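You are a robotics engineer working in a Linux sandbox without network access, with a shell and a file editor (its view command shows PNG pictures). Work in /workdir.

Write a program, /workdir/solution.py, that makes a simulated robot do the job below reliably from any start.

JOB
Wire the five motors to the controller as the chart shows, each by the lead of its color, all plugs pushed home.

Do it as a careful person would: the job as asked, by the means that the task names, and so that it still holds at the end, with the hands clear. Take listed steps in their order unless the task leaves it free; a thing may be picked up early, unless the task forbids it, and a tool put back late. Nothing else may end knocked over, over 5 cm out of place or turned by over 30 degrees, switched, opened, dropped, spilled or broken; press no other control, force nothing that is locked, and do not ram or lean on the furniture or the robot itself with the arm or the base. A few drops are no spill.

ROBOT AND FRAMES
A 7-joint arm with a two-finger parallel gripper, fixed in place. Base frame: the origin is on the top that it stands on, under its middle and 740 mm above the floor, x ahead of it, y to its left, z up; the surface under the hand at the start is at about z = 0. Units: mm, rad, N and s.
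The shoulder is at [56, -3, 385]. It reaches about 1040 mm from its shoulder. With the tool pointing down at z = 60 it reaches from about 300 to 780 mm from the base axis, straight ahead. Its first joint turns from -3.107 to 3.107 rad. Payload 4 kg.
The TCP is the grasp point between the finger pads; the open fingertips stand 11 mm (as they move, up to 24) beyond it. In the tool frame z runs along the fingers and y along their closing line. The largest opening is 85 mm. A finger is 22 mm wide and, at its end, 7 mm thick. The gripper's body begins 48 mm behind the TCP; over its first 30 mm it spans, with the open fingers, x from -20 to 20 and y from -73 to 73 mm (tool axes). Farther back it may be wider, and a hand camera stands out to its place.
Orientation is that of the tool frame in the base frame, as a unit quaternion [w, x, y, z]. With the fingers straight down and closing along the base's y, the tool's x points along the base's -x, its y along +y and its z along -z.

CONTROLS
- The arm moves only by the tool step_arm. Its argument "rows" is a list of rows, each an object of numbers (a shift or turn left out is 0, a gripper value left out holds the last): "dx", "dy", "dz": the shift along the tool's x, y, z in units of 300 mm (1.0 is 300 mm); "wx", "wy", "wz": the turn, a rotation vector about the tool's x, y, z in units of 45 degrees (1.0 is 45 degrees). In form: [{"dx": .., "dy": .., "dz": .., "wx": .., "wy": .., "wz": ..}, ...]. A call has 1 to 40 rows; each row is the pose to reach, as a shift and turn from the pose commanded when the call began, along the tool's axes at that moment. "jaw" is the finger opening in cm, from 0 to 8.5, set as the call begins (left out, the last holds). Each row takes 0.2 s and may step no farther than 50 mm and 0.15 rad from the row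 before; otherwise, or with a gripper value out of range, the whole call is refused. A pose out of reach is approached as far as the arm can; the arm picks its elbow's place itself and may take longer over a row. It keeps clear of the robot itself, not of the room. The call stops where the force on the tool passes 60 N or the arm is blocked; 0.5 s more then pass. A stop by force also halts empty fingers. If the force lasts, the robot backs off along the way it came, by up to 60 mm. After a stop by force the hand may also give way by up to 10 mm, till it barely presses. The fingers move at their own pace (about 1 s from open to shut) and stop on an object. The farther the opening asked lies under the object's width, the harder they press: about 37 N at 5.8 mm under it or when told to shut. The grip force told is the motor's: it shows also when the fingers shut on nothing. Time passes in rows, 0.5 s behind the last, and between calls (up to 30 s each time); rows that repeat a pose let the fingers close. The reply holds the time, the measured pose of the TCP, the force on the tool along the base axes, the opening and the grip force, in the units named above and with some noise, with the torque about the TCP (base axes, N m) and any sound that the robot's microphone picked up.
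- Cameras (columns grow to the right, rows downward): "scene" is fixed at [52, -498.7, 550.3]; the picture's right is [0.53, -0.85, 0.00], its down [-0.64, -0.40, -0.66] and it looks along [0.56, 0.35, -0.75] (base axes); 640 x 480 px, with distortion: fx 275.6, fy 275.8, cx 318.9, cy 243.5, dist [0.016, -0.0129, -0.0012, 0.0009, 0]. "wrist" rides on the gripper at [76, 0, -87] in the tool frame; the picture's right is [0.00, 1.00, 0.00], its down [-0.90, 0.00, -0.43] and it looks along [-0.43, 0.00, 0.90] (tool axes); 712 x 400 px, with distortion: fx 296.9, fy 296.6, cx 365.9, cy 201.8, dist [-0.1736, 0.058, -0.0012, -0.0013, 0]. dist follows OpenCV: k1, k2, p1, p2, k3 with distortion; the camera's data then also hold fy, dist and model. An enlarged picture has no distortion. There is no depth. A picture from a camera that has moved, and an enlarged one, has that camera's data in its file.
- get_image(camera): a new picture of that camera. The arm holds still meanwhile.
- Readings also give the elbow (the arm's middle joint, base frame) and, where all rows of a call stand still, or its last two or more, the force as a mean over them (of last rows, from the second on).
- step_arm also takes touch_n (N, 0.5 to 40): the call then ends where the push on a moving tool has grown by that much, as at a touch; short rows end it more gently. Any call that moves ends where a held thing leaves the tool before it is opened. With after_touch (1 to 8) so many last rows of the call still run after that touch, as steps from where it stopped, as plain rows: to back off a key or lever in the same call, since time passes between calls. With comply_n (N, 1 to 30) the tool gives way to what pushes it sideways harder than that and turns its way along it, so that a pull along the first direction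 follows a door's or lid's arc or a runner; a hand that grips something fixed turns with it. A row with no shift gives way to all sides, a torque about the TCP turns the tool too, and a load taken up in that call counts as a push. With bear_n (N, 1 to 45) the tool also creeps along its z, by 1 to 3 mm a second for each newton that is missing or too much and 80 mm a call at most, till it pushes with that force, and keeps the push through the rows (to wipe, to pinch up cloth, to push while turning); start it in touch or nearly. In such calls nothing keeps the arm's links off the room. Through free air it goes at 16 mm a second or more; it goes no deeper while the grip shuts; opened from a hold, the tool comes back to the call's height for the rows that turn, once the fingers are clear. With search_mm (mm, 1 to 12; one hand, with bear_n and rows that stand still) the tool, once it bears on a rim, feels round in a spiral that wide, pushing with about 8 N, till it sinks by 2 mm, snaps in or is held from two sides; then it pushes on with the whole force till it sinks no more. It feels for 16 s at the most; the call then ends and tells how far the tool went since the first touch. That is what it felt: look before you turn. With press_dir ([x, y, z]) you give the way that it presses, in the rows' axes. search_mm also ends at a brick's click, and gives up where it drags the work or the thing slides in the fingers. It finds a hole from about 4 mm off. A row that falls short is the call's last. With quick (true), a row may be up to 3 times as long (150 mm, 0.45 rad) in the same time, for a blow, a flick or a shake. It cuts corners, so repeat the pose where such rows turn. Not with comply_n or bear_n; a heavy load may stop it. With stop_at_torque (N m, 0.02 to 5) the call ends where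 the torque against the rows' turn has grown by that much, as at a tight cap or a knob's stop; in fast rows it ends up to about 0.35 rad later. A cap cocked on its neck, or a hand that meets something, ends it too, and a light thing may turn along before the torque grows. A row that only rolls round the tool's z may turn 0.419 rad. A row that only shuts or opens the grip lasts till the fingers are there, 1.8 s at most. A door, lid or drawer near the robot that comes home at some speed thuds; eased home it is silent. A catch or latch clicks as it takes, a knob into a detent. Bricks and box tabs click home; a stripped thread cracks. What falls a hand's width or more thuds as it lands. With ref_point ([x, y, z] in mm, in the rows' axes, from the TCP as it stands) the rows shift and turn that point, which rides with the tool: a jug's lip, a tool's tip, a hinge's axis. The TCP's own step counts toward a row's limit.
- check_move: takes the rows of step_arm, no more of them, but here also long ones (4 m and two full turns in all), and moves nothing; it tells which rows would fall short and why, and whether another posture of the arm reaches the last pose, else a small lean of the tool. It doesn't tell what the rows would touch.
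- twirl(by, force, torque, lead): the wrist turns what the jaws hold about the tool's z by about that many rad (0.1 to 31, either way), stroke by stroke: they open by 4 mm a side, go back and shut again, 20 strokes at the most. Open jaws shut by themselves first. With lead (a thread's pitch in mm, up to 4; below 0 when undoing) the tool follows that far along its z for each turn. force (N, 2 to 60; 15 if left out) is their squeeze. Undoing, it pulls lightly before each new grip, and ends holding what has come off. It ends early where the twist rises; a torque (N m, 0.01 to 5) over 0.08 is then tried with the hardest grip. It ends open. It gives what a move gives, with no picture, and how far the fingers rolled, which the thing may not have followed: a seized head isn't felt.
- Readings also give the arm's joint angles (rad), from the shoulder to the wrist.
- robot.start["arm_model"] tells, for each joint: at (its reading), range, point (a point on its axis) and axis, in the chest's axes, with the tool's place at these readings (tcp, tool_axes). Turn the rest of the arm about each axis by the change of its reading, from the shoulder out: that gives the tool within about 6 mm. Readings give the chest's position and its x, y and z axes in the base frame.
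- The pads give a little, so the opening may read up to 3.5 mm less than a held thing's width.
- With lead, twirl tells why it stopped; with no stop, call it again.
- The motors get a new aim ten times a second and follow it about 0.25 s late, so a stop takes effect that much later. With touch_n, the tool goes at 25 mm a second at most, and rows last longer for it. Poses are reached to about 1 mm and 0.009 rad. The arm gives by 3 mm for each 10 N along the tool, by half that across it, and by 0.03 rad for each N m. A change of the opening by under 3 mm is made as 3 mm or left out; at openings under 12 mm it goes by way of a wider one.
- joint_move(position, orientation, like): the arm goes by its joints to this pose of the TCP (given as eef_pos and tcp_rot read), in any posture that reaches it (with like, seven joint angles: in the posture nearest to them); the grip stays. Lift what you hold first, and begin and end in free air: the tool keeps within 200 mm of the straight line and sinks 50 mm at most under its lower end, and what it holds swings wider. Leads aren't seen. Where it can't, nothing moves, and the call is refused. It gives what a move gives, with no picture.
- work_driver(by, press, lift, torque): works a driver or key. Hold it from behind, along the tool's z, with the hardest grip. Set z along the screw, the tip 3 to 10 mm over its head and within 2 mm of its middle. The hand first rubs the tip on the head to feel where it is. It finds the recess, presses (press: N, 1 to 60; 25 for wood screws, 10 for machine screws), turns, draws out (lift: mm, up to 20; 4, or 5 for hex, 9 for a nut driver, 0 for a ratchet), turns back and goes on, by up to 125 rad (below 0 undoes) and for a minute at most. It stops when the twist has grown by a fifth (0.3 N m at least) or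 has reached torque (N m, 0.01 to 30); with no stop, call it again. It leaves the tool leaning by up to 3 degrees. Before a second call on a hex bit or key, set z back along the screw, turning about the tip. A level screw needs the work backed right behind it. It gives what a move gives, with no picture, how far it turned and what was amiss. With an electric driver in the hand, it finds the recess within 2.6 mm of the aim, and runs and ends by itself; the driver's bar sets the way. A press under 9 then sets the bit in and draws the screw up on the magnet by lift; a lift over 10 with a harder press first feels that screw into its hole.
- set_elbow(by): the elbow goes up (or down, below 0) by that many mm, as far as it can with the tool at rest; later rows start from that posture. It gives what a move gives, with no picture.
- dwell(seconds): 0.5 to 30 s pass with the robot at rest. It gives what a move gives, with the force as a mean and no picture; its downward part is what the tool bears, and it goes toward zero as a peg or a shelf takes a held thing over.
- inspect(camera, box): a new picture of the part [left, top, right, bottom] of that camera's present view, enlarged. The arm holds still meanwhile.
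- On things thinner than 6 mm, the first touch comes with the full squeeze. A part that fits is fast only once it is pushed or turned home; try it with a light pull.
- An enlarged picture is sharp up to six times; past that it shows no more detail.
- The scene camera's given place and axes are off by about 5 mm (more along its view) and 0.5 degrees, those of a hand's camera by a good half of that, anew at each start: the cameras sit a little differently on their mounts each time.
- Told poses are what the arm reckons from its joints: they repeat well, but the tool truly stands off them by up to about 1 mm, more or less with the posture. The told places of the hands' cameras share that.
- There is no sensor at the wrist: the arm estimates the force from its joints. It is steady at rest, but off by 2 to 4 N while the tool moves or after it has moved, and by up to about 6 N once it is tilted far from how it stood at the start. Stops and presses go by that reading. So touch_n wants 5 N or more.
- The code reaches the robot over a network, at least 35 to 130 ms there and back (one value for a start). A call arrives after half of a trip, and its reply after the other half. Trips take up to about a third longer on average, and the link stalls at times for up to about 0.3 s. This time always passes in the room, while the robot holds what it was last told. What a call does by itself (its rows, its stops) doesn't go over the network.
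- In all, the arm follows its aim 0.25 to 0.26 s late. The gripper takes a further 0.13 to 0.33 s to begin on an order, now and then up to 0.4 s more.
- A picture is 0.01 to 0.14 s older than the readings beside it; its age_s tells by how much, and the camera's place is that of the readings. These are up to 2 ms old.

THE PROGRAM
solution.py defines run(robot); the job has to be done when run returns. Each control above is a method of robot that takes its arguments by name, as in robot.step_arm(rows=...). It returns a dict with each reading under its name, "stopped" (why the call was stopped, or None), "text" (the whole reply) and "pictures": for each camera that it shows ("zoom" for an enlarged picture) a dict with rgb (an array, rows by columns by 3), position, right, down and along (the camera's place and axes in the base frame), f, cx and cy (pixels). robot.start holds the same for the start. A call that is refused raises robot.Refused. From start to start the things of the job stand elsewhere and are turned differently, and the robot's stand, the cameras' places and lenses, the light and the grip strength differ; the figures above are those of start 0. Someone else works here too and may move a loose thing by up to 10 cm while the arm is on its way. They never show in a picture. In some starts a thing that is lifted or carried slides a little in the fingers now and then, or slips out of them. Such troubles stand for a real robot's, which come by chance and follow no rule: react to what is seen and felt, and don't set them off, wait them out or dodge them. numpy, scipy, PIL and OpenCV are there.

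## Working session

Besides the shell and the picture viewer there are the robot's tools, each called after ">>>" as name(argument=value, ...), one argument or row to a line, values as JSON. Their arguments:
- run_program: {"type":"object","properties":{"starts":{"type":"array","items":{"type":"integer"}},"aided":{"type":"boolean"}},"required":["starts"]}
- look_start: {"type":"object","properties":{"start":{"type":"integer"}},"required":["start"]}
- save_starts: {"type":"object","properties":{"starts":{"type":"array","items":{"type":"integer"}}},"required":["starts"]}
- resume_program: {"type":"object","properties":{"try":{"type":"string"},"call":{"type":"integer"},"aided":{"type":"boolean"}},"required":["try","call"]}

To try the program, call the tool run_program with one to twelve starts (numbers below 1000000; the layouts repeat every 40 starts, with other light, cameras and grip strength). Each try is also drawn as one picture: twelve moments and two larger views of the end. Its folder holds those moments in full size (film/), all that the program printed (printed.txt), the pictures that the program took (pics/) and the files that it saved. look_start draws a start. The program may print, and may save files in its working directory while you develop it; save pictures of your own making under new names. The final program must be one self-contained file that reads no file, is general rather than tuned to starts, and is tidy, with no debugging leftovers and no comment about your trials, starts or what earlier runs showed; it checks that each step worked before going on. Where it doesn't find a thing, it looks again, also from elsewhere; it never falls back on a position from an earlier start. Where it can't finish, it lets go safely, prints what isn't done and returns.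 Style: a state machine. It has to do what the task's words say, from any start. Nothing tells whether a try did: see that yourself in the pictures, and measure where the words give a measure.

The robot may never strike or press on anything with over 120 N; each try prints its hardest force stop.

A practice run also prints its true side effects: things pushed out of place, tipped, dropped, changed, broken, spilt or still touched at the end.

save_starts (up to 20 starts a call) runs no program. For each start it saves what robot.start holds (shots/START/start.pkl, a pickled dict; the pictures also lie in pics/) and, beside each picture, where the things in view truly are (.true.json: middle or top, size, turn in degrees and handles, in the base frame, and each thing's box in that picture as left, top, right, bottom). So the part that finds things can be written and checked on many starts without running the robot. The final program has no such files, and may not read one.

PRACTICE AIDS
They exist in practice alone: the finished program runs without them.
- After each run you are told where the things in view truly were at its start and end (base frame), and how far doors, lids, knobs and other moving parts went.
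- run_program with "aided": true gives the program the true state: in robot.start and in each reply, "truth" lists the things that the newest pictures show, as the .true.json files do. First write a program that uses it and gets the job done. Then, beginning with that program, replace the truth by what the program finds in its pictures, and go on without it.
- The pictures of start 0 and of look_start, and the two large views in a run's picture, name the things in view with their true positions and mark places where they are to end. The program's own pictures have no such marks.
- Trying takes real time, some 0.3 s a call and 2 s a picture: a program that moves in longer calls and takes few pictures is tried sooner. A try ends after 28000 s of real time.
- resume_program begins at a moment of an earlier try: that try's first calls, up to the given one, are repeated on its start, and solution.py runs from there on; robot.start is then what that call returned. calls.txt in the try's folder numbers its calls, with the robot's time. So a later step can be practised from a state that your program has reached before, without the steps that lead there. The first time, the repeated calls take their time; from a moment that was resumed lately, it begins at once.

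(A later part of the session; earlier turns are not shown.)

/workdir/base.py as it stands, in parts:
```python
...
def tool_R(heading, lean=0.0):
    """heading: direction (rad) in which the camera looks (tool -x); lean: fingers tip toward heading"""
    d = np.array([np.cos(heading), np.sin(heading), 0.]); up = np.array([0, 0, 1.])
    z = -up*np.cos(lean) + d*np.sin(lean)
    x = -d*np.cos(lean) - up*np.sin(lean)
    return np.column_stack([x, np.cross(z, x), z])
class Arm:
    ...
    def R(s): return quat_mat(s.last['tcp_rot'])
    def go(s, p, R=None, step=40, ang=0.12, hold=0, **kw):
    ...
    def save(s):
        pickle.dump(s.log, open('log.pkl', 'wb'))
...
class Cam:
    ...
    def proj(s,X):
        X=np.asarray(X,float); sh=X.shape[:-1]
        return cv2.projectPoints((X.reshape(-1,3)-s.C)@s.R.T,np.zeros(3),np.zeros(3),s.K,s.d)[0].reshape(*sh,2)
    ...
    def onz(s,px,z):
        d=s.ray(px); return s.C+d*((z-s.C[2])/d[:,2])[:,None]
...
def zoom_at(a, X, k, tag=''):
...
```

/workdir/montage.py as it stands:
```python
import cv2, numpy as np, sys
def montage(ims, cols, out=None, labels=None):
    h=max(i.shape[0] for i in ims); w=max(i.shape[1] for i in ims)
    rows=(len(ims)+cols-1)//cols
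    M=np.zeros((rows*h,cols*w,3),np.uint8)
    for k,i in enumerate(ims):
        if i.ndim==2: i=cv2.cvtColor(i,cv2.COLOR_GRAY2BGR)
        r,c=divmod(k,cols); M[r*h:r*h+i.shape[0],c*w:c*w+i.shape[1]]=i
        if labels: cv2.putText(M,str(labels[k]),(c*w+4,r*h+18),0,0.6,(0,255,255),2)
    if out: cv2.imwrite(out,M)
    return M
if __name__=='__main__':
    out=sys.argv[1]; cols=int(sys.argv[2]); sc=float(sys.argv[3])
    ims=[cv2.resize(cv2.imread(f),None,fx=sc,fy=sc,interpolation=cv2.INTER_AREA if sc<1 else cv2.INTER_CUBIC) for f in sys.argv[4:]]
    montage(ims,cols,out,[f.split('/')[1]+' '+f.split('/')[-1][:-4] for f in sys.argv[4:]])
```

View /workdir/v/a.png

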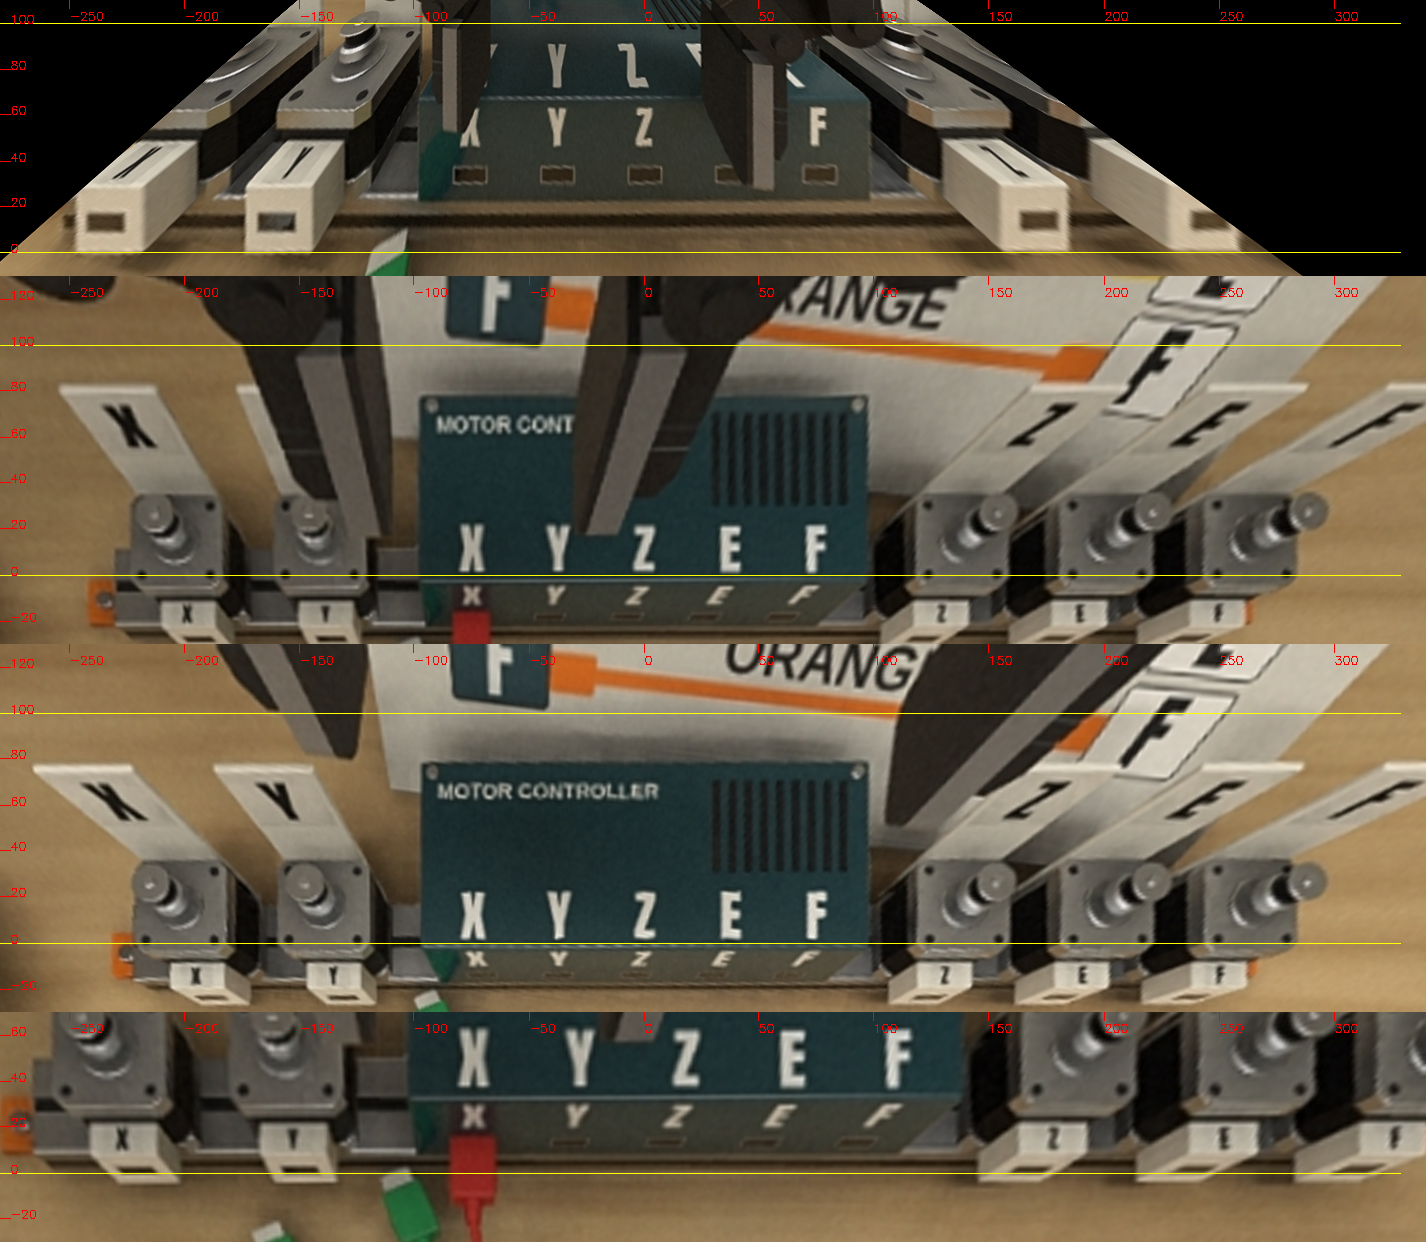

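```bash
cd /workdir; cat > colstat.py <<'E'
import json,pickle,numpy as np,cv2,collections
from base import *
for camn in ['wrist','scene']:
  D=collections.defaultdict(list)
  for s in range(40):
    d=pickle.load(open(f'shots/{s}/start.pkl','rb'))
    p=d['pictures'][camn]; c=Cam(p); im=p['rgb']
    t=json.load(open(f'shots/{s}/pics/000_{camn}.true.json'))['things']
    for x in t:
        if 'plug' not in x['name']: continue
        l,tp,r,b=x['box']
        if r-l<6 or b-tp<6 or l<5 or tp<5 or r>im.shape[1]-5 or b>im.shape[0]-5: continue
        q=im[tp:b,l:r].reshape(-1,3).astype(float)
        cx,cy=(l+r)//2,(tp+b)//2
        big=im[max(0,tp-25):b+25,max(0,l-25):r+25].reshape(-1,3)
        tb=np.median(big,0)
        dd=np.linalg.norm(np.log(q+8)-np.log(q+8).mean(1,keepdims=True)-(np.log(tb+8)-np.log(tb+8).mean()),axis=1)
        col=np.median(q[dd>=np.percentile(dd,85)],0)
        D[x['name']].append(col); D['table'].append(tb)
  print(camn)
  for k,v in D.items():
    v=np.array(v); hsv=cv2.cvtColor(v[None].astype(np.float32)/255,cv2.COLOR_RGB2HSV)[0]
    h=hsv[:,0].copy(); h[h>300]-=360
    print(k,len(v),'rgb',np.median(v,0),'H',np.percentile(h,[2,10,50,90,98]).round(0),'S',np.percentile(hsv[:,1],[2,10,50,90,98]).round(2),'V',np.percentile(hsv[:,2],[2,10,50,90,98]).round(2))
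E
python3 colstat.py; python3 montage.py v/a.png 5 0.5 $(for i in $(seq 1 30); do echo shots/$i/pics/000_wrist.png; done)
```

```text
Traceback (most recent call last):
  File "/workdir/colstat.py", line 11, in <module>
    l,tp,r,b=x['box']
             ~^^^^^^^
KeyError: 'box'
```

View /workdir/v/a.png

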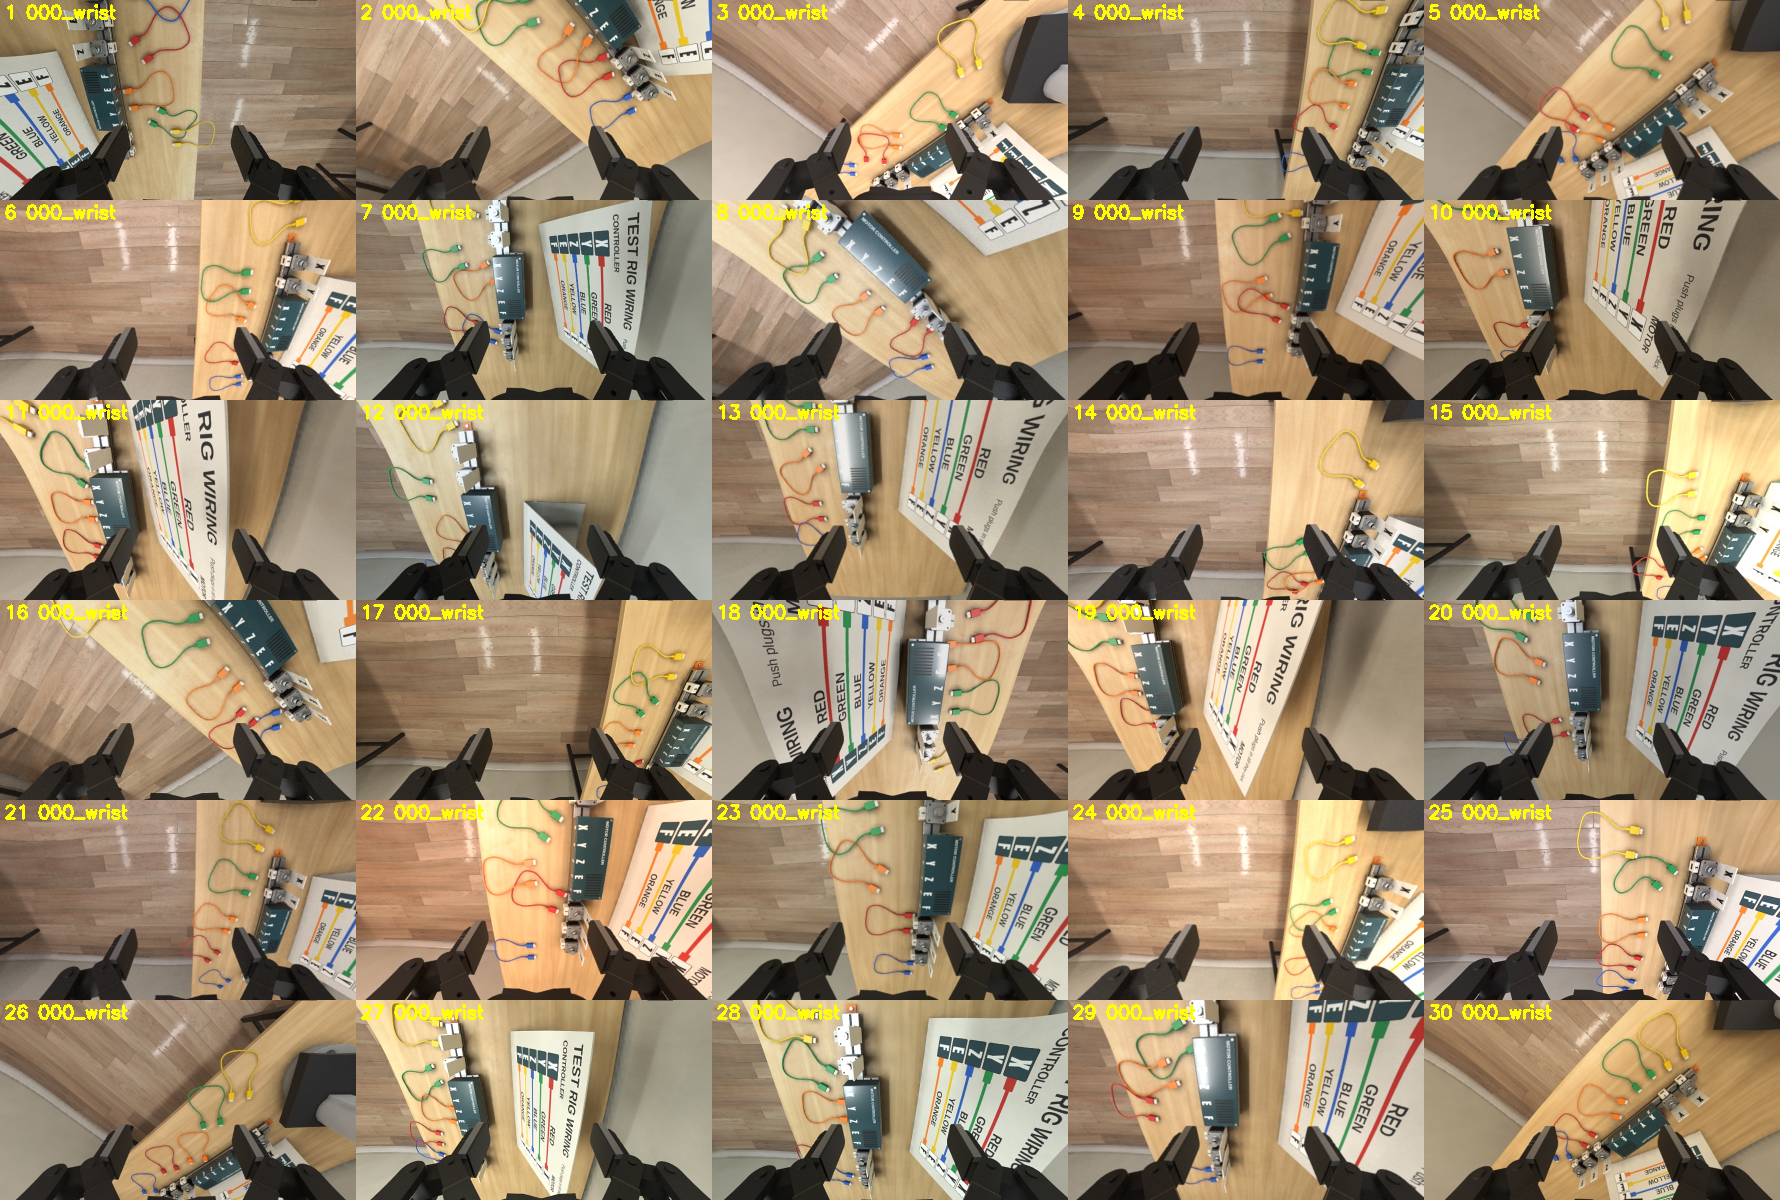

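```bash
cd /workdir; sed -i "s/if 'plug' not in x\['name'\]: continue/if 'plug' not in x['name'] or 'box' not in x: continue/" colstat.py; python3 colstat.py
```

```text
wrist
red plug 68 rgb [177.   53.   44.5] H [ 1.  3.  5.  7. 16.] S [0.58 0.67 0.76 0.81 0.85] V [0.5  0.57 0.69 0.85 0.94]
table 316 rgb [203.5 171.  124. ] H [24. 30. 34. 39. 47.] S [0.23 0.3  0.4  0.46 0.51] V [0.5  0.67 0.8  0.94 1.  ]
green plug 74 rgb [ 67.5  165.    98.75] H [124. 132. 138. 142. 146.] S [0.35 0.43 0.59 0.67 0.69] V [0.5  0.55 0.65 0.74 0.81]
blue plug 53 rgb [ 59.5  98.5 178. ] H [219. 219. 221. 222. 233.] S [0.35 0.57 0.67 0.7  0.71] V [0.45 0.58 0.7  0.82 0.89]
orange plug 75 rgb [221.  118.   46.5] H [20. 22. 24. 26. 27.] S [0.62 0.66 0.79 0.86 0.89] V [0.68 0.73 0.87 0.95 0.98]
yellow plug 46 rgb [231.  191.5  43.5] H [39. 43. 47. 50. 58.] S [0.61 0.66 0.82 0.88 0.91] V [0.49 0.64 0.91 1.   1.  ]
scene
red plug 80 rgb [167.5   48.25  34.75] H [ 1.  3.  6.  9. 10.] S [0.63 0.72 0.79 0.85 0.87] V [0.5  0.54 0.66 0.83 0.94]
table 391 rgb [200. 166. 119.] H [28. 31. 34. 40. 43.] S [0.28 0.34 0.41 0.47 0.5 ] V [0.64 0.7  0.78 0.88 0.96]
green plug 79 rgb [ 54. 150.  82.] H [130. 133. 137. 143. 145.] S [0.52 0.58 0.65 0.68 0.71] V [0.48 0.53 0.59 0.65 0.69]
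blue plug 74 rgb [ 56.25  92.75 169.75] H [219. 220. 220. 222. 224.] S [0.59 0.61 0.68 0.72 0.73] V [0.56 0.6  0.67 0.79 0.93]
yellow plug 79 rgb [214.5 171.5  32. ] H [42. 43. 47. 51. 53.] S [0.68 0.76 0.83 0.91 0.93] V [0.6  0.67 0.84 0.94 0.99]
orange plug 79 rgb [205. 105.  34.] H [22. 23. 25. 27. 28.] S [0.66 0.79 0.84 0.88 0.92] V [0.63 0.66 0.8  0.94 1.  ]
```

```bash
cd /workdir; cat > rigfind.py <<'E'
import json,pickle,numpy as np,cv2
from base import *
from montage import montage
SOCK_U=np.array([-76,-38,0,38,76,-210,-145,145,210,275.])
def grid(us,vs,zs): return np.array([[u,v,z] for u in us for v in vs for z in zs],float)
def teal_map(rgb):
    f=cv2.GaussianBlur(rgb.astype(np.float32),(0,0),.7)+6
    r,g,b=np.moveaxis(np.log(f),2,0)
    return np.clip(((g+b)/2-r-0.05)/0.15,0,1)*(np.abs(b-g-0.06)<0.22)*(f[...,1]>22)
def rig_points(pose,P):
    c,s=np.cos(pose[...,2:3]),np.sin(pose[...,2:3])
    return np.stack([pose[...,0:1]+c*P[:,0]-s*P[:,1],pose[...,1:2]+s*P[:,0]+c*P[:,1],np.broadcast_to(P[:,2],c.shape[:-1]+(len(P),))],-1)
def fastproj(cam,X):
    q=(X-cam.C)@cam.R.T; z=np.maximum(q[...,2],1.); x,y=q[...,0]/z,q[...,1]/z; r2=np.minimum(x*x+y*y,4); k1,k2,p1,p2,k3=cam.d
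    k=1+r2*(k1+r2*k2)
    return np.stack([cam.K[0,0]*(x*k+2*p1*x*y+p2*(r2+2*x*x))+cam.K[0,2],cam.K[1,1]*(y*k+p1*(r2+2*y*y)+2*p2*x*y)+cam.K[1,2]],-1)
def samp(m,px):
    px=px.astype(np.float32).reshape(-1,px.shape[-2],2)
    return np.concatenate([cv2.remap(m,p[...,0],p[...,1],cv2.INTER_LINEAR) for p in np.array_split(px,len(px)//30000+1)])
TOP=grid(np.linspace(-92,92,9),[30,52,74],[67])
TOP=np.r_[TOP,grid([-93,-57,-19,19,57,93],[5,15],[67])]
RING=np.r_[grid([-106,106],[10,40,70],[67]),grid(np.linspace(-92,92,6),[88],[67])]
BLOCK=np.r_[grid(SOCK_U[5:],[-6],[46]),grid(SOCK_U[5:]-8,[-11],[42]),grid(SOCK_U[5:]+8,[-11],[42])]
MOTOR=np.r_[grid(SOCK_U[5:]-13,[10,32],[60]),grid(SOCK_U[5:]+13,[10,32],[60])]
LET=grid(SOCK_U[:5],[13],[67])
WOOD=grid(np.linspace(-230,290,14),[-45,-70],[0])
def find(p):
    cam=Cam(p); rgb=p['rgb']; T=teal_map(rgb).astype(np.float32)
    hsv=cv2.cvtColor(cv2.GaussianBlur(rgb.astype(np.float32)/255,(0,0),.7),cv2.COLOR_RGB2HSV)
    wood=(np.clip((hsv[...,1]-.2)/.1,0,1)*(np.abs(hsv[...,0]-34)<20)*np.clip((hsv[...,2]-.3)/.15,0,1)).astype(np.float32)
    V=hsv[...,2]; pale=(np.clip((V-.35)/.3,0,1)*np.clip((.38-hsv[...,1])/.1,0,1)).astype(np.float32)
    n,lab,st,cen=cv2.connectedComponentsWithStats((T>.5).astype(np.uint8))
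    def score(poses):
        f=lambda m,P: samp(m,fastproj(cam,rig_points(poses,P))).mean(1)
        return 2*f(T,TOP)-f(T,RING)+.7*f(pale,BLOCK)-.7*f(wood+T,MOTOR)+.5*f(wood,WOOD)+.4*f(pale,LET)
    best=[]
    for k in 1+np.argsort(-st[1:,4])[:5]:
        X=cam.onz(cen[k],60)[0]
        if st[k,4]<30 or np.hypot(*X[:2])>1100: continue
        g=grid(np.arange(-60,61,12),np.arange(-60,61,12),np.radians(np.arange(0,360,8)))
        g[:,0]+=X[0]+40*np.sin(g[:,2]); g[:,1]+=X[1]-40*np.cos(g[:,2])
        s=score(g)
        for q in g[np.argsort(-s)[:6]]:
            for st_ in [4,1.5]:
                g2=q+grid(range(-3,4),range(-3,4),range(-3,4))*[st_,st_,st_*.005]
                s2=score(g2); q=g2[s2.argmax()]
            best.append((s2.max(),q))
    return max(best,key=lambda b:b[0]) if best else (0,None)
if __name__=='__main__':
  ims=[];R={}
  for s in range(40):
    d=pickle.load(open(f'shots/{s}/start.pkl','rb')); p=d['pictures']['scene']
    sc,q=find(p); R[s]=q
    W=rig_points(q,np.c_[SOCK_U,np.r_[np.zeros(5),-11*np.ones(5)]-16,np.ones(10)*34])
    r=np.hypot(W[:,0]-60,W[:,1])
    c,sn=np.cos(q[2]),np.sin(q[2]); b=np.array([60,0])-q[:2]
    print(s,round(sc,2),q[:2].round(),np.degrees(q[2]).round(),'r',r.min().round(),np.sort(r)[-3:].round(),'j1 in rig',round(b@[c,sn]),round(b@[-sn,c]))
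    im=p['rgb'][...,::-1].copy(); cam=Cam(p); px=cam.proj(rig_points(q,np.r_[TOP[[0,2,24,26]],BLOCK[:5]]))
    x,y=cam.proj(rig_points(q,np.array([[30.,30,40]])))[0].astype(int)
    for a in px: cv2.circle(im,tuple(a.round().astype(int)),2,(0,0,255),-1)
    ims.append(cv2.getRectSubPix(im,(220,130),(float(x),float(y))))
  montage(ims,8,'v/a.png',range(40)); pickle.dump(R,open('rigs.pkl','wb'))
E
python3 rigfind.py
```

```text
0 3.0 [ 349. -329.] 315.0 r 234.0 [585. 649. 714.] j1 in rig -437 30
1 3.28 [ 637. -118.] 179.0 r 315.0 [661. 728. 792.] j1 in rig 578 -113
2 2.03 [120. 639.] 283.0 r 377.0 [710. 774. 837.] j1 in rig 608 -205
3 3.57 [ 352. -320.] 313.0 r 225.0 [579. 643. 708.] j1 in rig -432 8
4 2.83 [573.  79.] 1.0 r 308.0 [661. 726. 791.] j1 in rig -514 -71
5 2.8 [ 347. -314.] 316.0 r 221.0 [572. 637. 702.] j1 in rig -425 24
6 2.99 [514. -89.] 0.0 r 271.0 [610. 674. 738.] j1 in rig -453 93
7 3.45 [524. -28.] -1.0 r 259.0 [611. 676. 741.] j1 in rig -464 22
8 3.19 [398. 343.] 45.0 r 272.0 [627. 692. 757.] j1 in rig -481 -5
9 2.68 [568.  12.] 0.0 r 298.0 [653. 718. 783.] j1 in rig -508 -12
10 3.14 [528. -26.] -1.0 r 262.0 [615. 680. 745.] j1 in rig -468 20
11 3.21 [512. -84.] 0.0 r 267.0 [607. 671. 735.] j1 in rig -451 87
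12 3.52 [563. -76.] -0.0 r 310.0 [656. 720. 785.] j1 in rig -503 72
13 3.31 [522. -70.] 0.0 r 270.0 [615. 679. 743.] j1 in rig -462 70
14 3.54 [561. -75.] 2.0 r 312.0 [655. 719. 783.] j1 in rig -499 89
15 2.56 [575.  84.] -1.0 r 311.0 [662. 727. 792.] j1 in rig -514 -90
16 2.77 [382. 352.] 46.0 r 267.0 [622. 687. 752.] j1 in rig -477 -15
17 2.93 [566.   5.] 0.0 r 297.0 [651. 716. 781.] j1 in rig -506 -5
18 3.32 [594.  33.] 180.0 r 266.0 [612. 681. 746.] j1 in rig 534 36
19 3.27 [514. -91.] 2.0 r 275.0 [611. 674. 738.] j1 in rig -452 104
20 3.51 [572. -77.] 1.0 r 321.0 [665. 729. 794.] j1 in rig -510 87
21 3.22 [520. -31.] -0.0 r 256.0 [607. 672. 737.] j1 in rig -460 29
22 3.29 [519. -39.] 1.0 r 259.0 [607. 672. 737.] j1 in rig -458 48
23 3.33 [558. 128.] 2.0 r 304.0 [652. 716. 781.] j1 in rig -501 -114
24 3.06 [465. -42.] 0.0 r 207.0 [555. 619. 684.] j1 in rig -405 42
25 3.37 [558.  15.] 0.0 r 288.0 [643. 708. 773.] j1 in rig -498 -15
26 3.28 [ 342. -329.] 318.0 r 234.0 [580. 645. 709.] j1 in rig -429 55
27 3.5 [570. -84.] 0.0 r 320.0 [665. 729. 793.] j1 in rig -510 84
28 3.29 [567.  15.] -0.0 r 297.0 [652. 717. 782.] j1 in rig -507 -19
29 3.31 [566. -40.] 0.0 r 303.0 [654. 719. 784.] j1 in rig -506 42
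30 3.27 [ 412. -318.] 314.0 r 264.0 [619. 684. 749.] j1 in rig -474 -34
31 2.87 [570. -83.] -1.0 r 318.0 [665. 729. 793.] j1 in rig -512 73
32 2.57 [560. -81.] 0.0 r 310.0 [654. 719. 783.] j1 in rig -500 81
33 2.67 [399. 342.] 45.0 r 273.0 [627. 692. 757.] j1 in rig -482 1
34 2.79 [524. -86.] 0.0 r 278.0 [619. 683. 747.] j1 in rig -464 86
35 2.93 [516. -98.] 0.0 r 276.0 [614. 677. 741.] j1 in rig -455 101
36 2.88 [ 641. -120.] 180.0 r 320.0 [665. 731. 796.] j1 in rig 580 -123
37 2.72 [565. -95.] 2.0 r 322.0 [661. 725. 789.] j1 in rig -502 109
38 3.38 [586.  47.] 180.0 r 261.0 [605. 675. 739.] j1 in rig 526 44
39 1.88 [564. -76.] 0.0 r 312.0 [657. 721. 785.] j1 in rig -503 80
```

View /workdir/v/a.png

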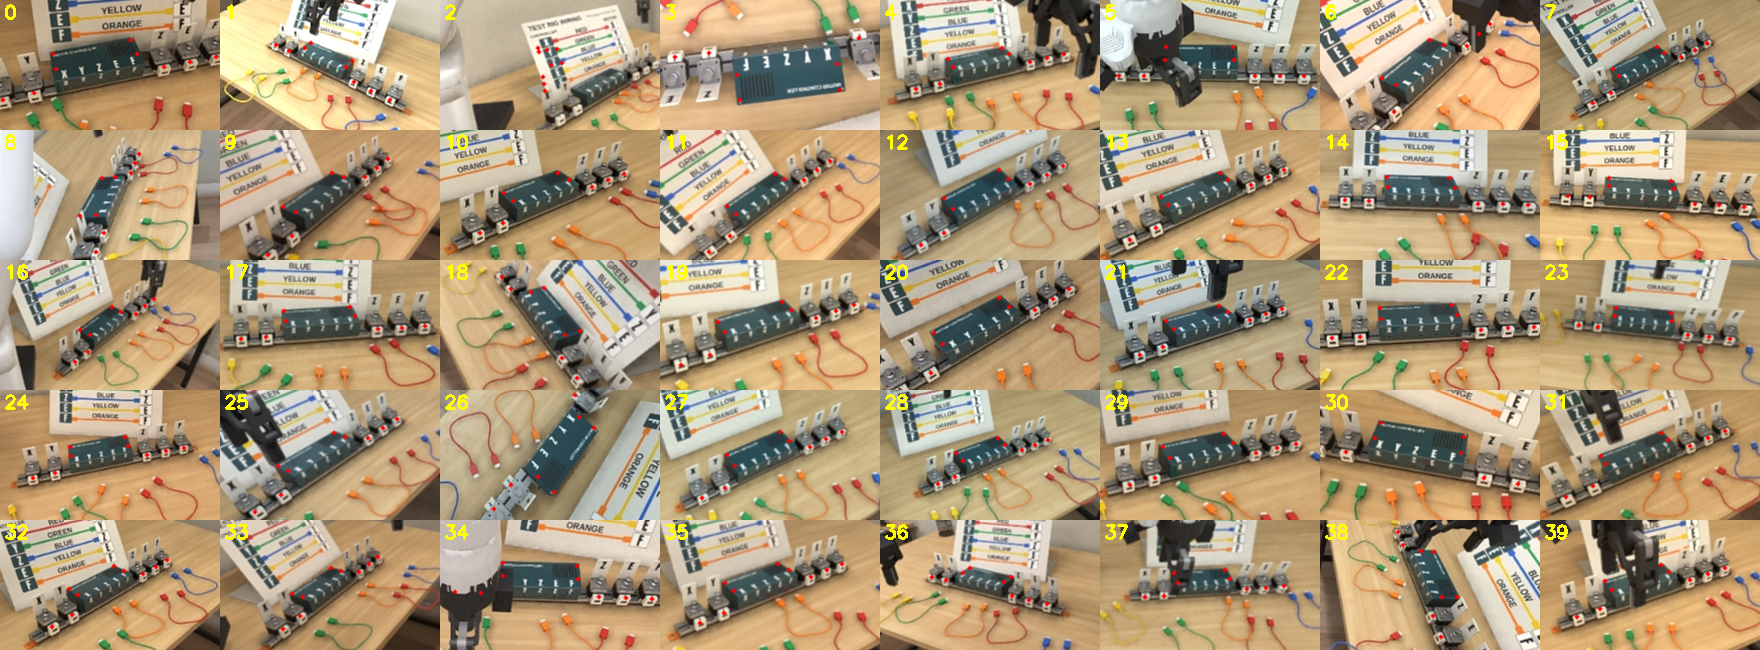

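```bash
cd /workdir; cat >> base.py <<'E'
def show(r, tag=''):
    extra=[l for l in r['text'].split('\n') if not l.startswith(('time_s','eef_pos','tcp_rot','ft_force','torque','grip_w','grasp_f','joint','elbow','chest','mean force'))]
    print(tag, r['time_s'], r['eef_pos'], 'F',r['ft_force'],'T',r['torque'], r['grip_width'], r['grasp_force'], r['stopped'] or '', extra or '')
def plugs(r,name):
    t=r['truth']; t=t if isinstance(t,list) else t['things']
    return [x for x in t if x['name']==name]
up=np.array([0,0,1.])
def rolled(h,roll,lean=0):
    d=np.array([np.cos(h),np.sin(h),0]); return Rot.from_rotvec(d*roll).as_matrix()@tool_R(h,lean)
E
cat base.py > solution.py; cat >> solution.py <<'E'
def run(robot):
    a = Arm(robot)
    print(type(robot.start['truth']), str(robot.start['truth'])[:200])
    yaw = np.radians(-44.93)
    u = np.array([np.cos(yaw), np.sin(yaw), 0]); v = np.array([-u[1], u[0], 0])
    h = yaw+np.pi/2
    c = np.array([342.66, -321.36, 34.2])
    hp=np.radians(19); d=np.array([np.cos(hp),np.sin(hp),0])
    F=np.array([400.,-560,0])
    a.go(F+60*up,tool_R(hp))
    for j in [0,1.2,2.0,2.6,3.5,5]:
        a.go(F+29*up,tool_R(hp),jaw=j,hold=6)
        show(a.go(F+14*up,tool_R(hp),step=2,touch_n=6),f'touch {j}')
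        r=robot.step_arm(rows=[dict(dz=-10/300)]); a.last=r
    th=np.radians(-14)
    R=rolled(hp,th); print(R[:,2])
    a.go(F+35*up,R,jaw=2.6,hold=6)
    show(a.go(F+14*up,R,step=2,touch_n=6),'touch rolled'); zt=a.p[2]
    a.last=robot.step_arm(rows=[dict(dz=-30/300)])
    P = np.array([371.,-451,6])-2*d
    G = P-R[:,2]*(zt+0.4-6)/-R[2,2]
    show(a.go(G-30*R[:,2],R,hold=2))
    show(a.go(G+[0,0,2],R,step=15,hold=2)); show(a.go(G,R,hold=2)); zoom_at(a,P,5)
    show(a.go(a.p,jaw=0,hold=5)); zoom_at(a,P,5)
    r=a.go(G+50*up,R,step=15,hold=2); show(r); zoom_at(a,P+50*up,5)
    r=robot.dwell(seconds=10); show(r); zoom_at(a,P+50*up,5); print(plugs(robot.get_image(camera='wrist'),'red plug'))
    off=R.T@(P-G)
    R2=rolled(h,th)
    S=c-76*u
    T=S-v*22.5-R2@off
    show(a.go(T-40*v+45*up,R2,step=25,hold=2))
    show(a.go(T-6*v,R2,step=15,hold=2)); show(a.go(T-6*v,R2,hold=2)); zoom_at(a,S-15*v,5)
    for k in range(12):
        r=robot.step_arm(rows=[dict(dx=-2/300)]*3); a.last=r; show(r,'%.1f'%((a.p-T)@v))
        if k%3==0: zoom_at(a,S-15*v,5)
        if np.array(r['ft_force'])@v<-40 or 'snap' in r['text']: break
    zoom_at(a,S-15*v,5)
    show(a.go(a.p,jaw=3.0,hold=5))
    show(a.go(a.p+60*up-10*v,step=15)); zoom_at(a,S,5)
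    a.save()
E
```

```text
(no output)
```

>>> run_program(
  starts=[0],
  aided=true,
)

```text
start 0: the program ran to its end; ended at 85 s after 57 calls; force stops 0; side effects: none; picture: runs/006_start0/film.png
truly, at the start (base frame, mm): red motor lead middle [297.0, -508.0, 3.0]; red plug middle [371.0, -451.0, 6.0], turned -71.0 degrees; red plug middle [391.0, -507.0, 6.0], turned -71.0 degrees; green motor lead middle [193.0, -339.0, 9.0]; green plug middle [201.0, -241.0, 6.0], turned -22.0 degrees; green plug middle [257.0, -263.0, 6.0], turned -22.0 degrees; blue motor lead middle [386.0, -654.0, 3.0]; blue plug middle [466.0, -606.0, 6.0], turned -77.0 degrees; blue plug middle [479.0, -664.0, 6.0], turned -77.0 degrees; yellow motor lead middle [44.0, -238.0, 3.0]; yellow plug middle [94.0, -159.0, 6.0], turned -51.0 degrees; yellow plug middle [132.0, -205.0, 6.0], turned -51.0 degrees; orange motor lead middle [165.0, -398.0, 3.0]; orange plug middle [239.0, -341.0, 6.0], turned -71.0 degrees; orange plug middle [259.0, -398.0, 6.0], turned -71.0 degrees; wiring chart middle [536.0, -257.0, 133.0], turned -52.0 degrees
truly, at the end (base frame, mm): red motor lead middle [231.0, -398.0, 8.0]; red plug middle [277.0, -283.0, 30.0], turned -41.0 degrees; red plug middle [343.0, -468.0, 6.0], turned -109.0 degrees; green motor lead middle [193.0, -339.0, 7.0]; green plug middle [201.0, -241.0, 6.0], turned -22.0 degrees; green plug middle [257.0, -263.0, 6.0], turned -22.0 degrees; blue motor lead middle [386.0, -654.0, 3.0]; blue plug middle [466.0, -606.0, 6.0], turned -77.0 degrees; blue plug middle [479.0, -664.0, 6.0], turned -77.0 degrees; yellow motor lead middle [44.0, -238.0, 3.0]; yellow plug middle [94.0, -159.0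, 6.0], turned -51.0 degrees; yellow plug middle [132.0, -205.0, 6.0], turned -51.0 degrees; orange motor lead middle [165.0, -398.0, 3.0]; orange plug middle [239.0, -341.0, 6.0], turned -71.0 degrees; orange plug middle [259.0, -398.0, 6.0], turned -71.0 degrees; wiring chart middle [536.0, -257.0, 133.0], turned -52.0 degrees
 the force on the tool changed by as much as was asked; the commanded pose now lies on the row's line, as far along as the tool got ["stopped in row 7: the force on the tool changed by as much as was asked; the commanded pose now lies on the row's line, as far along as the tool got"]
 40.5 [365.7, -439.3, 57.2] F [-1.8, -1.6, -0.2] T [0.59, -0.44, 0.08] 26.0 0.2  
 42.0 [366.9, -446.3, 29.6] F [-1.4, -0.1, -0.2] T [0.16, -0.26, 0.08] 26.0 0.1  
 43.2 [367.3, -447.0, 28.3] F [-1.4, -0.4, 0.5] T [0.11, -0.28, 0.08] 26.0 0.0  
 45.8 [367.4, -447.0, 28.4] F [-1.4, -0.4, 0.5] T [0.11, -0.29, 0.08] 19.2 36.9  
 47.8 [367.2, -446.4, 78.0] F [-1.0, -1.5, -2.0] T [0.49, -0.31, -0.16] 19.2 36.8  
 58.6 [367.2, -446.3, 77.8] F [-1.0, -1.5, -2.0] T [0.5, -0.31, -0.14] 19.2 36.7  
[{'name': 'red plug', 'centre': [372.0, -450.0, 55.0], 'size': [18.0, 12.0, 41.0], 'yaw': -71.0, 'tilt': 90, 'foot_top_z': [49.0, 61.0]}, {'name': 'red plug', 'centre': [391.0, -509.0, 6.0], 'size': [18.0, 12.0, 41.0], 'yaw': -72.0, 'tilt': 90, 'foot_top_z': [0.0, 12.0]}]
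 61.6 [241.8, -307.3, 100.8] F [-0.8, -0.3, -0.3] T [0.28, -0.28, 0.08] 18.9 37.1  
 63.4 [264.3, -284.2, 55.8] F [-2.8, -1.0, 0.9] T [0.56, -0.44, 0.16] 18.4 36.9  
 64.7 [265.2, -284.2, 55.9] F [-2.9, -0.5, 0.2] T [0.33, -0.47, 0.1] 18.4 36.5  
-4.8 66.0 [266.0, -283.5, 55.9] F [-2.7, -0.5, 0.0] T [0.24, -0.49, 0.1] 18.4 36.7  
-2.7 67.4 [267.2, -281.7, 55.8] F [-2.4, -0.7, 0.2] T [0.28, -0.45, 0.04] 18.4 36.5  
-0.6 68.7 [269.0, -280.5, 56.1] F [-3.7, -1.5, 1.0] T [0.29, -0.29, 0.14] 18.4 36.4  
0.3 69.9 [269.6, -279.8, 56.1] F [-4.3, -3.1, -0.2] T [0.21, -0.31, 0.07] 18.4 36.8  
0.7 71.3 [269.8, -279.5, 56.2] F [-6.5, -5.0, -0.3] T [0.16, -0.23, 0.05] 18.4 36.9  
0.7 72.5 [269.8, -279.4, 56.3] F [-9.3, -6.8, -0.1] T [0.11, -0.17, 0.06] 18.4 37.6  
0.8 73.8 [269.8, -279.3, 56.6] F [-11.4, -9.6, -0.4] T [0.08, -0.06, 0.07] 18.4 37.0  
1.0 75.2 [269.9, -279.2, 56.7] F [-14.1, -11.8, -0.7] T [0.05, -0.01, 0.01] 18.4 37.0  
1.0 76.4 [269.9, -279.1, 56.8] F [-17.1, -13.8, -0.4] T [-0.02, 0.06, 0.07] 18.4 37.0  
1.1 77.7 [269.9, -279.0, 56.8] F [-18.2, -16.1, -0.9] T [-0.05, 0.13, 0.06] 18.4 36.8  
1.2 79.2 [269.9, -278.9, 56.9] F [-21.5, -17.9, 1.7] T [-0.07, 0.16, 0.06] 18.4 36.7  
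1.5 80.5 [270.0, -278.6, 57.2] F [-23.5, -20.9, 1.3] T [-0.13, 0.25, 0.04] 18.4 36.6  
 83.3 [269.8, -278.7, 57.1] F [-1.5, 0.0, -0.7] T [0.17, -0.27, 0.05] 29.9 0.1  
 84.9 [273.1, -276.0, 116.1] F [0.3, 0.4, 0.2] T [0.24, 0.08, -0.16] 29.9 0.1
```

```bash
cd /workdir; cat > showlog.py <<'E'
import pickle,glob,cv2,sys
from montage import montage
d=sorted(glob.glob('runs/*'))[-1] if len(sys.argv)<2 or sys.argv[1]=='-' else glob.glob(f'runs/{sys.argv[1]}*')[0]
L=pickle.load(open(d+'/log.pkl','rb'))
idx=eval(sys.argv[2]) if len(sys.argv)>2 else range(len(L))
w=int(sys.argv[3]) if len(sys.argv)>3 else 400; cols=int(sys.argv[4]) if len(sys.argv)>4 else 4
montage([cv2.resize(L[i]['pic']['rgb'][...,::-1],(w,w*9//16),interpolation=cv2.INTER_AREA) for i in idx],cols,'v/a.png',[f"{i} {L[i]['tag']}" for i in idx])
print(d,len(L))
E
python3 showlog.py; cut -c1-220 runs/006_start0/printed.txt | head -22
```

```text
runs/006_start0 11
<class 'list'> [{'name': 'red motor lead', 'centre': [297.0, -508.0, 3.0], 'corners': [[372.0, -514.0, 6.0], [353.0, -457.0, 6.0], [249.0, -472.0, 2.0], [280.0, -566.0, 2.0]], 'top_z': 6.0}, {'name': 'red plug', 'ce
touch 0 7.9 [400.0, -559.7, 23.8] F [-2.0, 0.2, 0.5] T [0.15, -0.49, -0.04] 0.0 27.3 stopped in row 6: the force on the tool changed by as much as was asked; the commanded pose now lies on the row's line, as far along as
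touch 1.2 12.8 [400.3, -560.3, 24.3] F [-2.3, 0.1, 2.0] T [0.43, -0.43, 0.13] 12.1 0.1 stopped in row 6: the force on the tool changed by as much as was asked; the commanded pose now lies on the row's line, as far along 
touch 2.0 17.6 [400.7, -560.4, 24.1] F [-2.0, 0.2, 1.5] T [0.17, -0.31, -0.04] 20.1 0.0 stopped in row 6: the force on the tool changed by as much as was asked; the commanded pose now lies on the row's line, as far along
touch 2.6 22.3 [400.1, -560.3, 23.9] F [-1.2, 1.0, 1.5] T [0.13, -0.28, -0.02] 26.0 0.0 stopped in row 6: the force on the tool changed by as much as was asked; the commanded pose now lies on the row's line, as far along
touch 3.5 27.3 [400.1, -559.7, 23.2] F [-1.8, 0.6, 1.3] T [-0.03, -0.41, 0.04] 34.9 0.4 stopped in row 6: the force on the tool changed by as much as was asked; the commanded pose now lies on the row's line, as far along
touch 5 32.4 [400.5, -559.6, 21.1] F [-2.3, -0.2, 1.4] T [0.05, -0.23, -0.09] 50.0 0.0 stopped in row 8: the force on the tool changed by as much as was asked; the commanded pose now lies on the row's line, as far along 
[ 0.07876207 -0.22874165 -0.97029573]
touch rolled 37.9 [399.8, -559.8, 27.5] F [-1.2, -1.1, 0.0] T [0.38, -0.32, 0.0] 26.0 0.1 stopped in row 7: the force on the tool changed by as much as was asked; the commanded pose now lies on the row's line, as far alo
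 40.5 [365.7, -439.3, 57.2] F [-1.8, -1.6, -0.2] T [0.59, -0.44, 0.08] 26.0 0.2  
 42.0 [366.9, -446.3, 29.6] F [-1.4, -0.1, -0.2] T [0.16, -0.26, 0.08] 26.0 0.1  
 43.2 [367.3, -447.0, 28.3] F [-1.4, -0.4, 0.5] T [0.11, -0.28, 0.08] 26.0 0.0  
 45.8 [367.4, -447.0, 28.4] F [-1.4, -0.4, 0.5] T [0.11, -0.29, 0.08] 19.2 36.9  
 47.8 [367.2, -446.4, 78.0] F [-1.0, -1.5, -2.0] T [0.49, -0.31, -0.16] 19.2 36.8  
 58.6 [367.2, -446.3, 77.8] F [-1.0, -1.5, -2.0] T [0.5, -0.31, -0.14] 19.2 36.7  
[{'name': 'red plug', 'centre': [372.0, -450.0, 55.0], 'size': [18.0, 12.0, 41.0], 'yaw': -71.0, 'tilt': 90, 'foot_top_z': [49.0, 61.0]}, {'name': 'red plug', 'centre': [391.0, -509.0, 6.0], 'size': [18.0, 12.0, 41.0], '
 61.6 [241.8, -307.3, 100.8] F [-0.8, -0.3, -0.3] T [0.28, -0.28, 0.08] 18.9 37.1  
 63.4 [264.3, -284.2, 55.8] F [-2.8, -1.0, 0.9] T [0.56, -0.44, 0.16] 18.4 36.9  
 64.7 [265.2, -284.2, 55.9] F [-2.9, -0.5, 0.2] T [0.33, -0.47, 0.1] 18.4 36.5  
-4.8 66.0 [266.0, -283.5, 55.9] F [-2.7, -0.5, 0.0] T [0.24, -0.49, 0.1] 18.4 36.7  
-2.7 67.4 [267.2, -281.7, 55.8] F [-2.4, -0.7, 0.2] T [0.28, -0.45, 0.04] 18.4 36.5  
-0.6 68.7 [269.0, -280.5, 56.1] F [-3.7, -1.5, 1.0] T [0.29, -0.29, 0.14] 18.4 36.4  
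```

View /workdir/v/a.png

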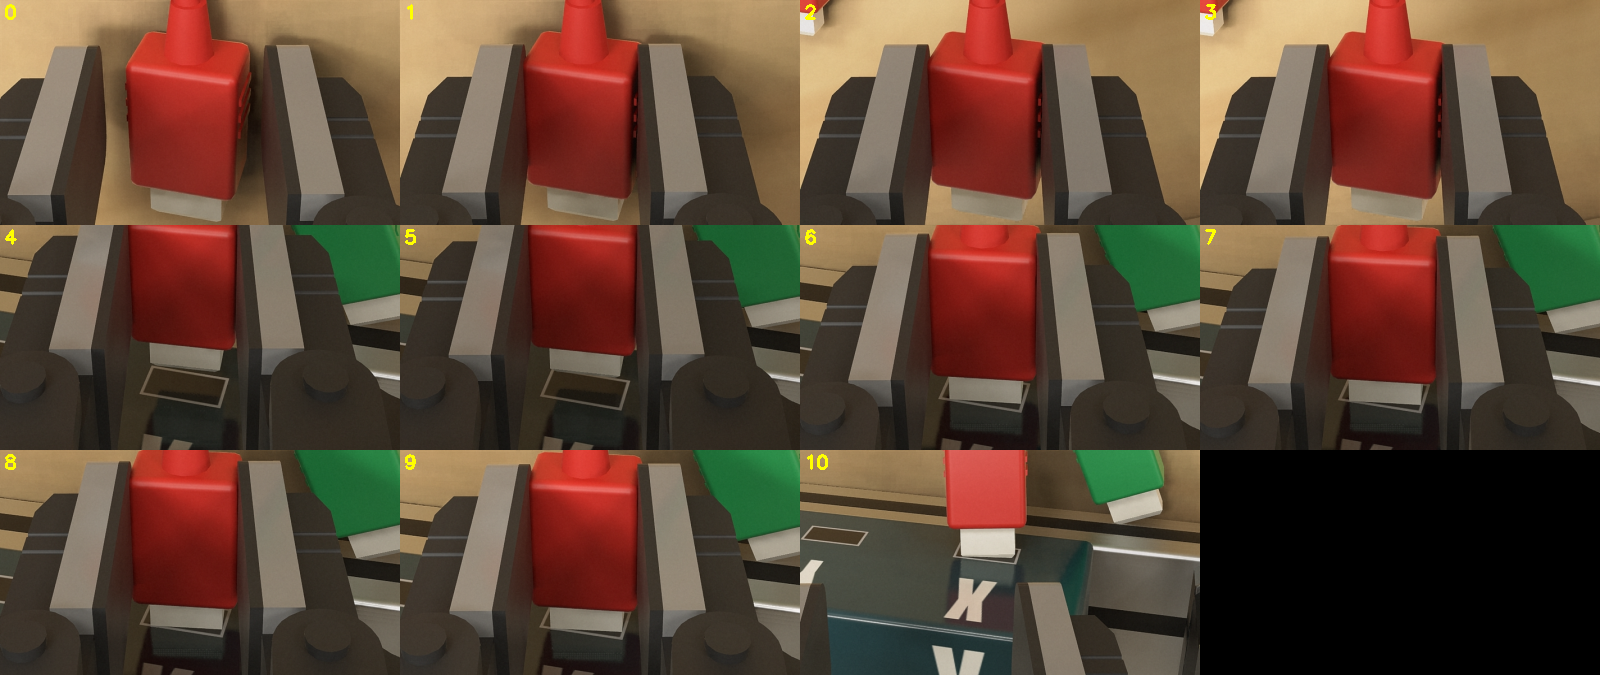

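```bash
cd /workdir; sed -i "s/r\['stopped'\] or '', extra or '')/(r['stopped'] or '')[:40], [e[:60] for e in extra if not e.startswith('stopped')] or '')/" base.py; cat base.py > solution.py; cat >> solution.py <<'E'
def run(robot):
    a = Arm(robot)
    yaw = np.radians(-44.93)
    u = np.array([np.cos(yaw), np.sin(yaw), 0]); v = np.array([-u[1], u[0], 0])
    h = yaw+np.pi/2
    c = np.array([342.66, -321.36, 34.2])
    P = np.array([371.,-451,6]); hp=np.radians(19)
    th=np.radians(-14)
    a.go(P+90*up,tool_R(hp))
    for mode,lift in [('side',1.5),('side',2.5),('side',0.4),('boot',0.4)]:
        t=min(plugs(robot.get_image(camera='wrist'),'red plug'),key=lambda x:np.linalg.norm(np.array(x['centre'])-P)); print(t)
        P=np.array(t['centre']); hp=np.radians(t['yaw']+90); d=np.array([np.cos(hp),np.sin(hp),0])
        R=rolled(hp,th)
        w=26 if mode=='side' else 13
        Q=P-(2 if mode=='side' else 23.3)*d
        zt=27.5-(26-w)/2*np.sin(abs(th))+(0 if mode=='side' else .3)+lift
        G = Q-R[:,2]*(zt-6)/-R[2,2]
        a.go(G-30*R[:,2],R,hold=4,jaw=w/10)
        a.go(G+[0,0,2],R,step=15,hold=2); a.go(G,R,hold=2); show(a.go(G,R,hold=2),f'{mode} {lift}'); 
        if mode=='boot': zoom_at(a,P,4)
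        show(a.go(a.p,jaw=0,hold=5)); zoom_at(a,P,4,mode)
        show(a.go(G+50*up,R,step=15,hold=2))
        off=R.T@(P-G)
        R2=rolled(h,th); S=c-76*u; T=S-v*21-R2@off
        show(a.go(T-40*v+45*up,R2,step=25,hold=2))
        show(a.go(T-6*v,R2,step=15,hold=2)); zoom_at(a,S-20*v,4,mode)
        if mode=='boot': break
        show(a.go(T-40*v+45*up,R2,step=15))
        show(a.go(G+50*up,R,step=25)); show(a.go(G+.5*up,R,step=15)); a.go(a.p,jaw=2.8,hold=4); a.go(P+90*up,tool_R(hp))
    print(plugs(robot.get_image(camera='wrist'),'red plug'), S-20.5*v)
    for k in range(14):
        r=robot.step_arm(rows=[dict(dx=-2/300)]*3); a.last=r; show(r,'%.1f'%((a.p-T)@v))
        if k%4==0: zoom_at(a,S-20*v,4)
        if np.array(r['ft_force'])@v<-40 or 'snap' in r['text']: break
    zoom_at(a,S-20*v,4)
    show(a.go(a.p,jaw=2.0,hold=5))
    show(a.go(a.p+60*up-10*v,step=15)); zoom_at(a,S,5)
    a.save()
E
```

```text
(no output)
```

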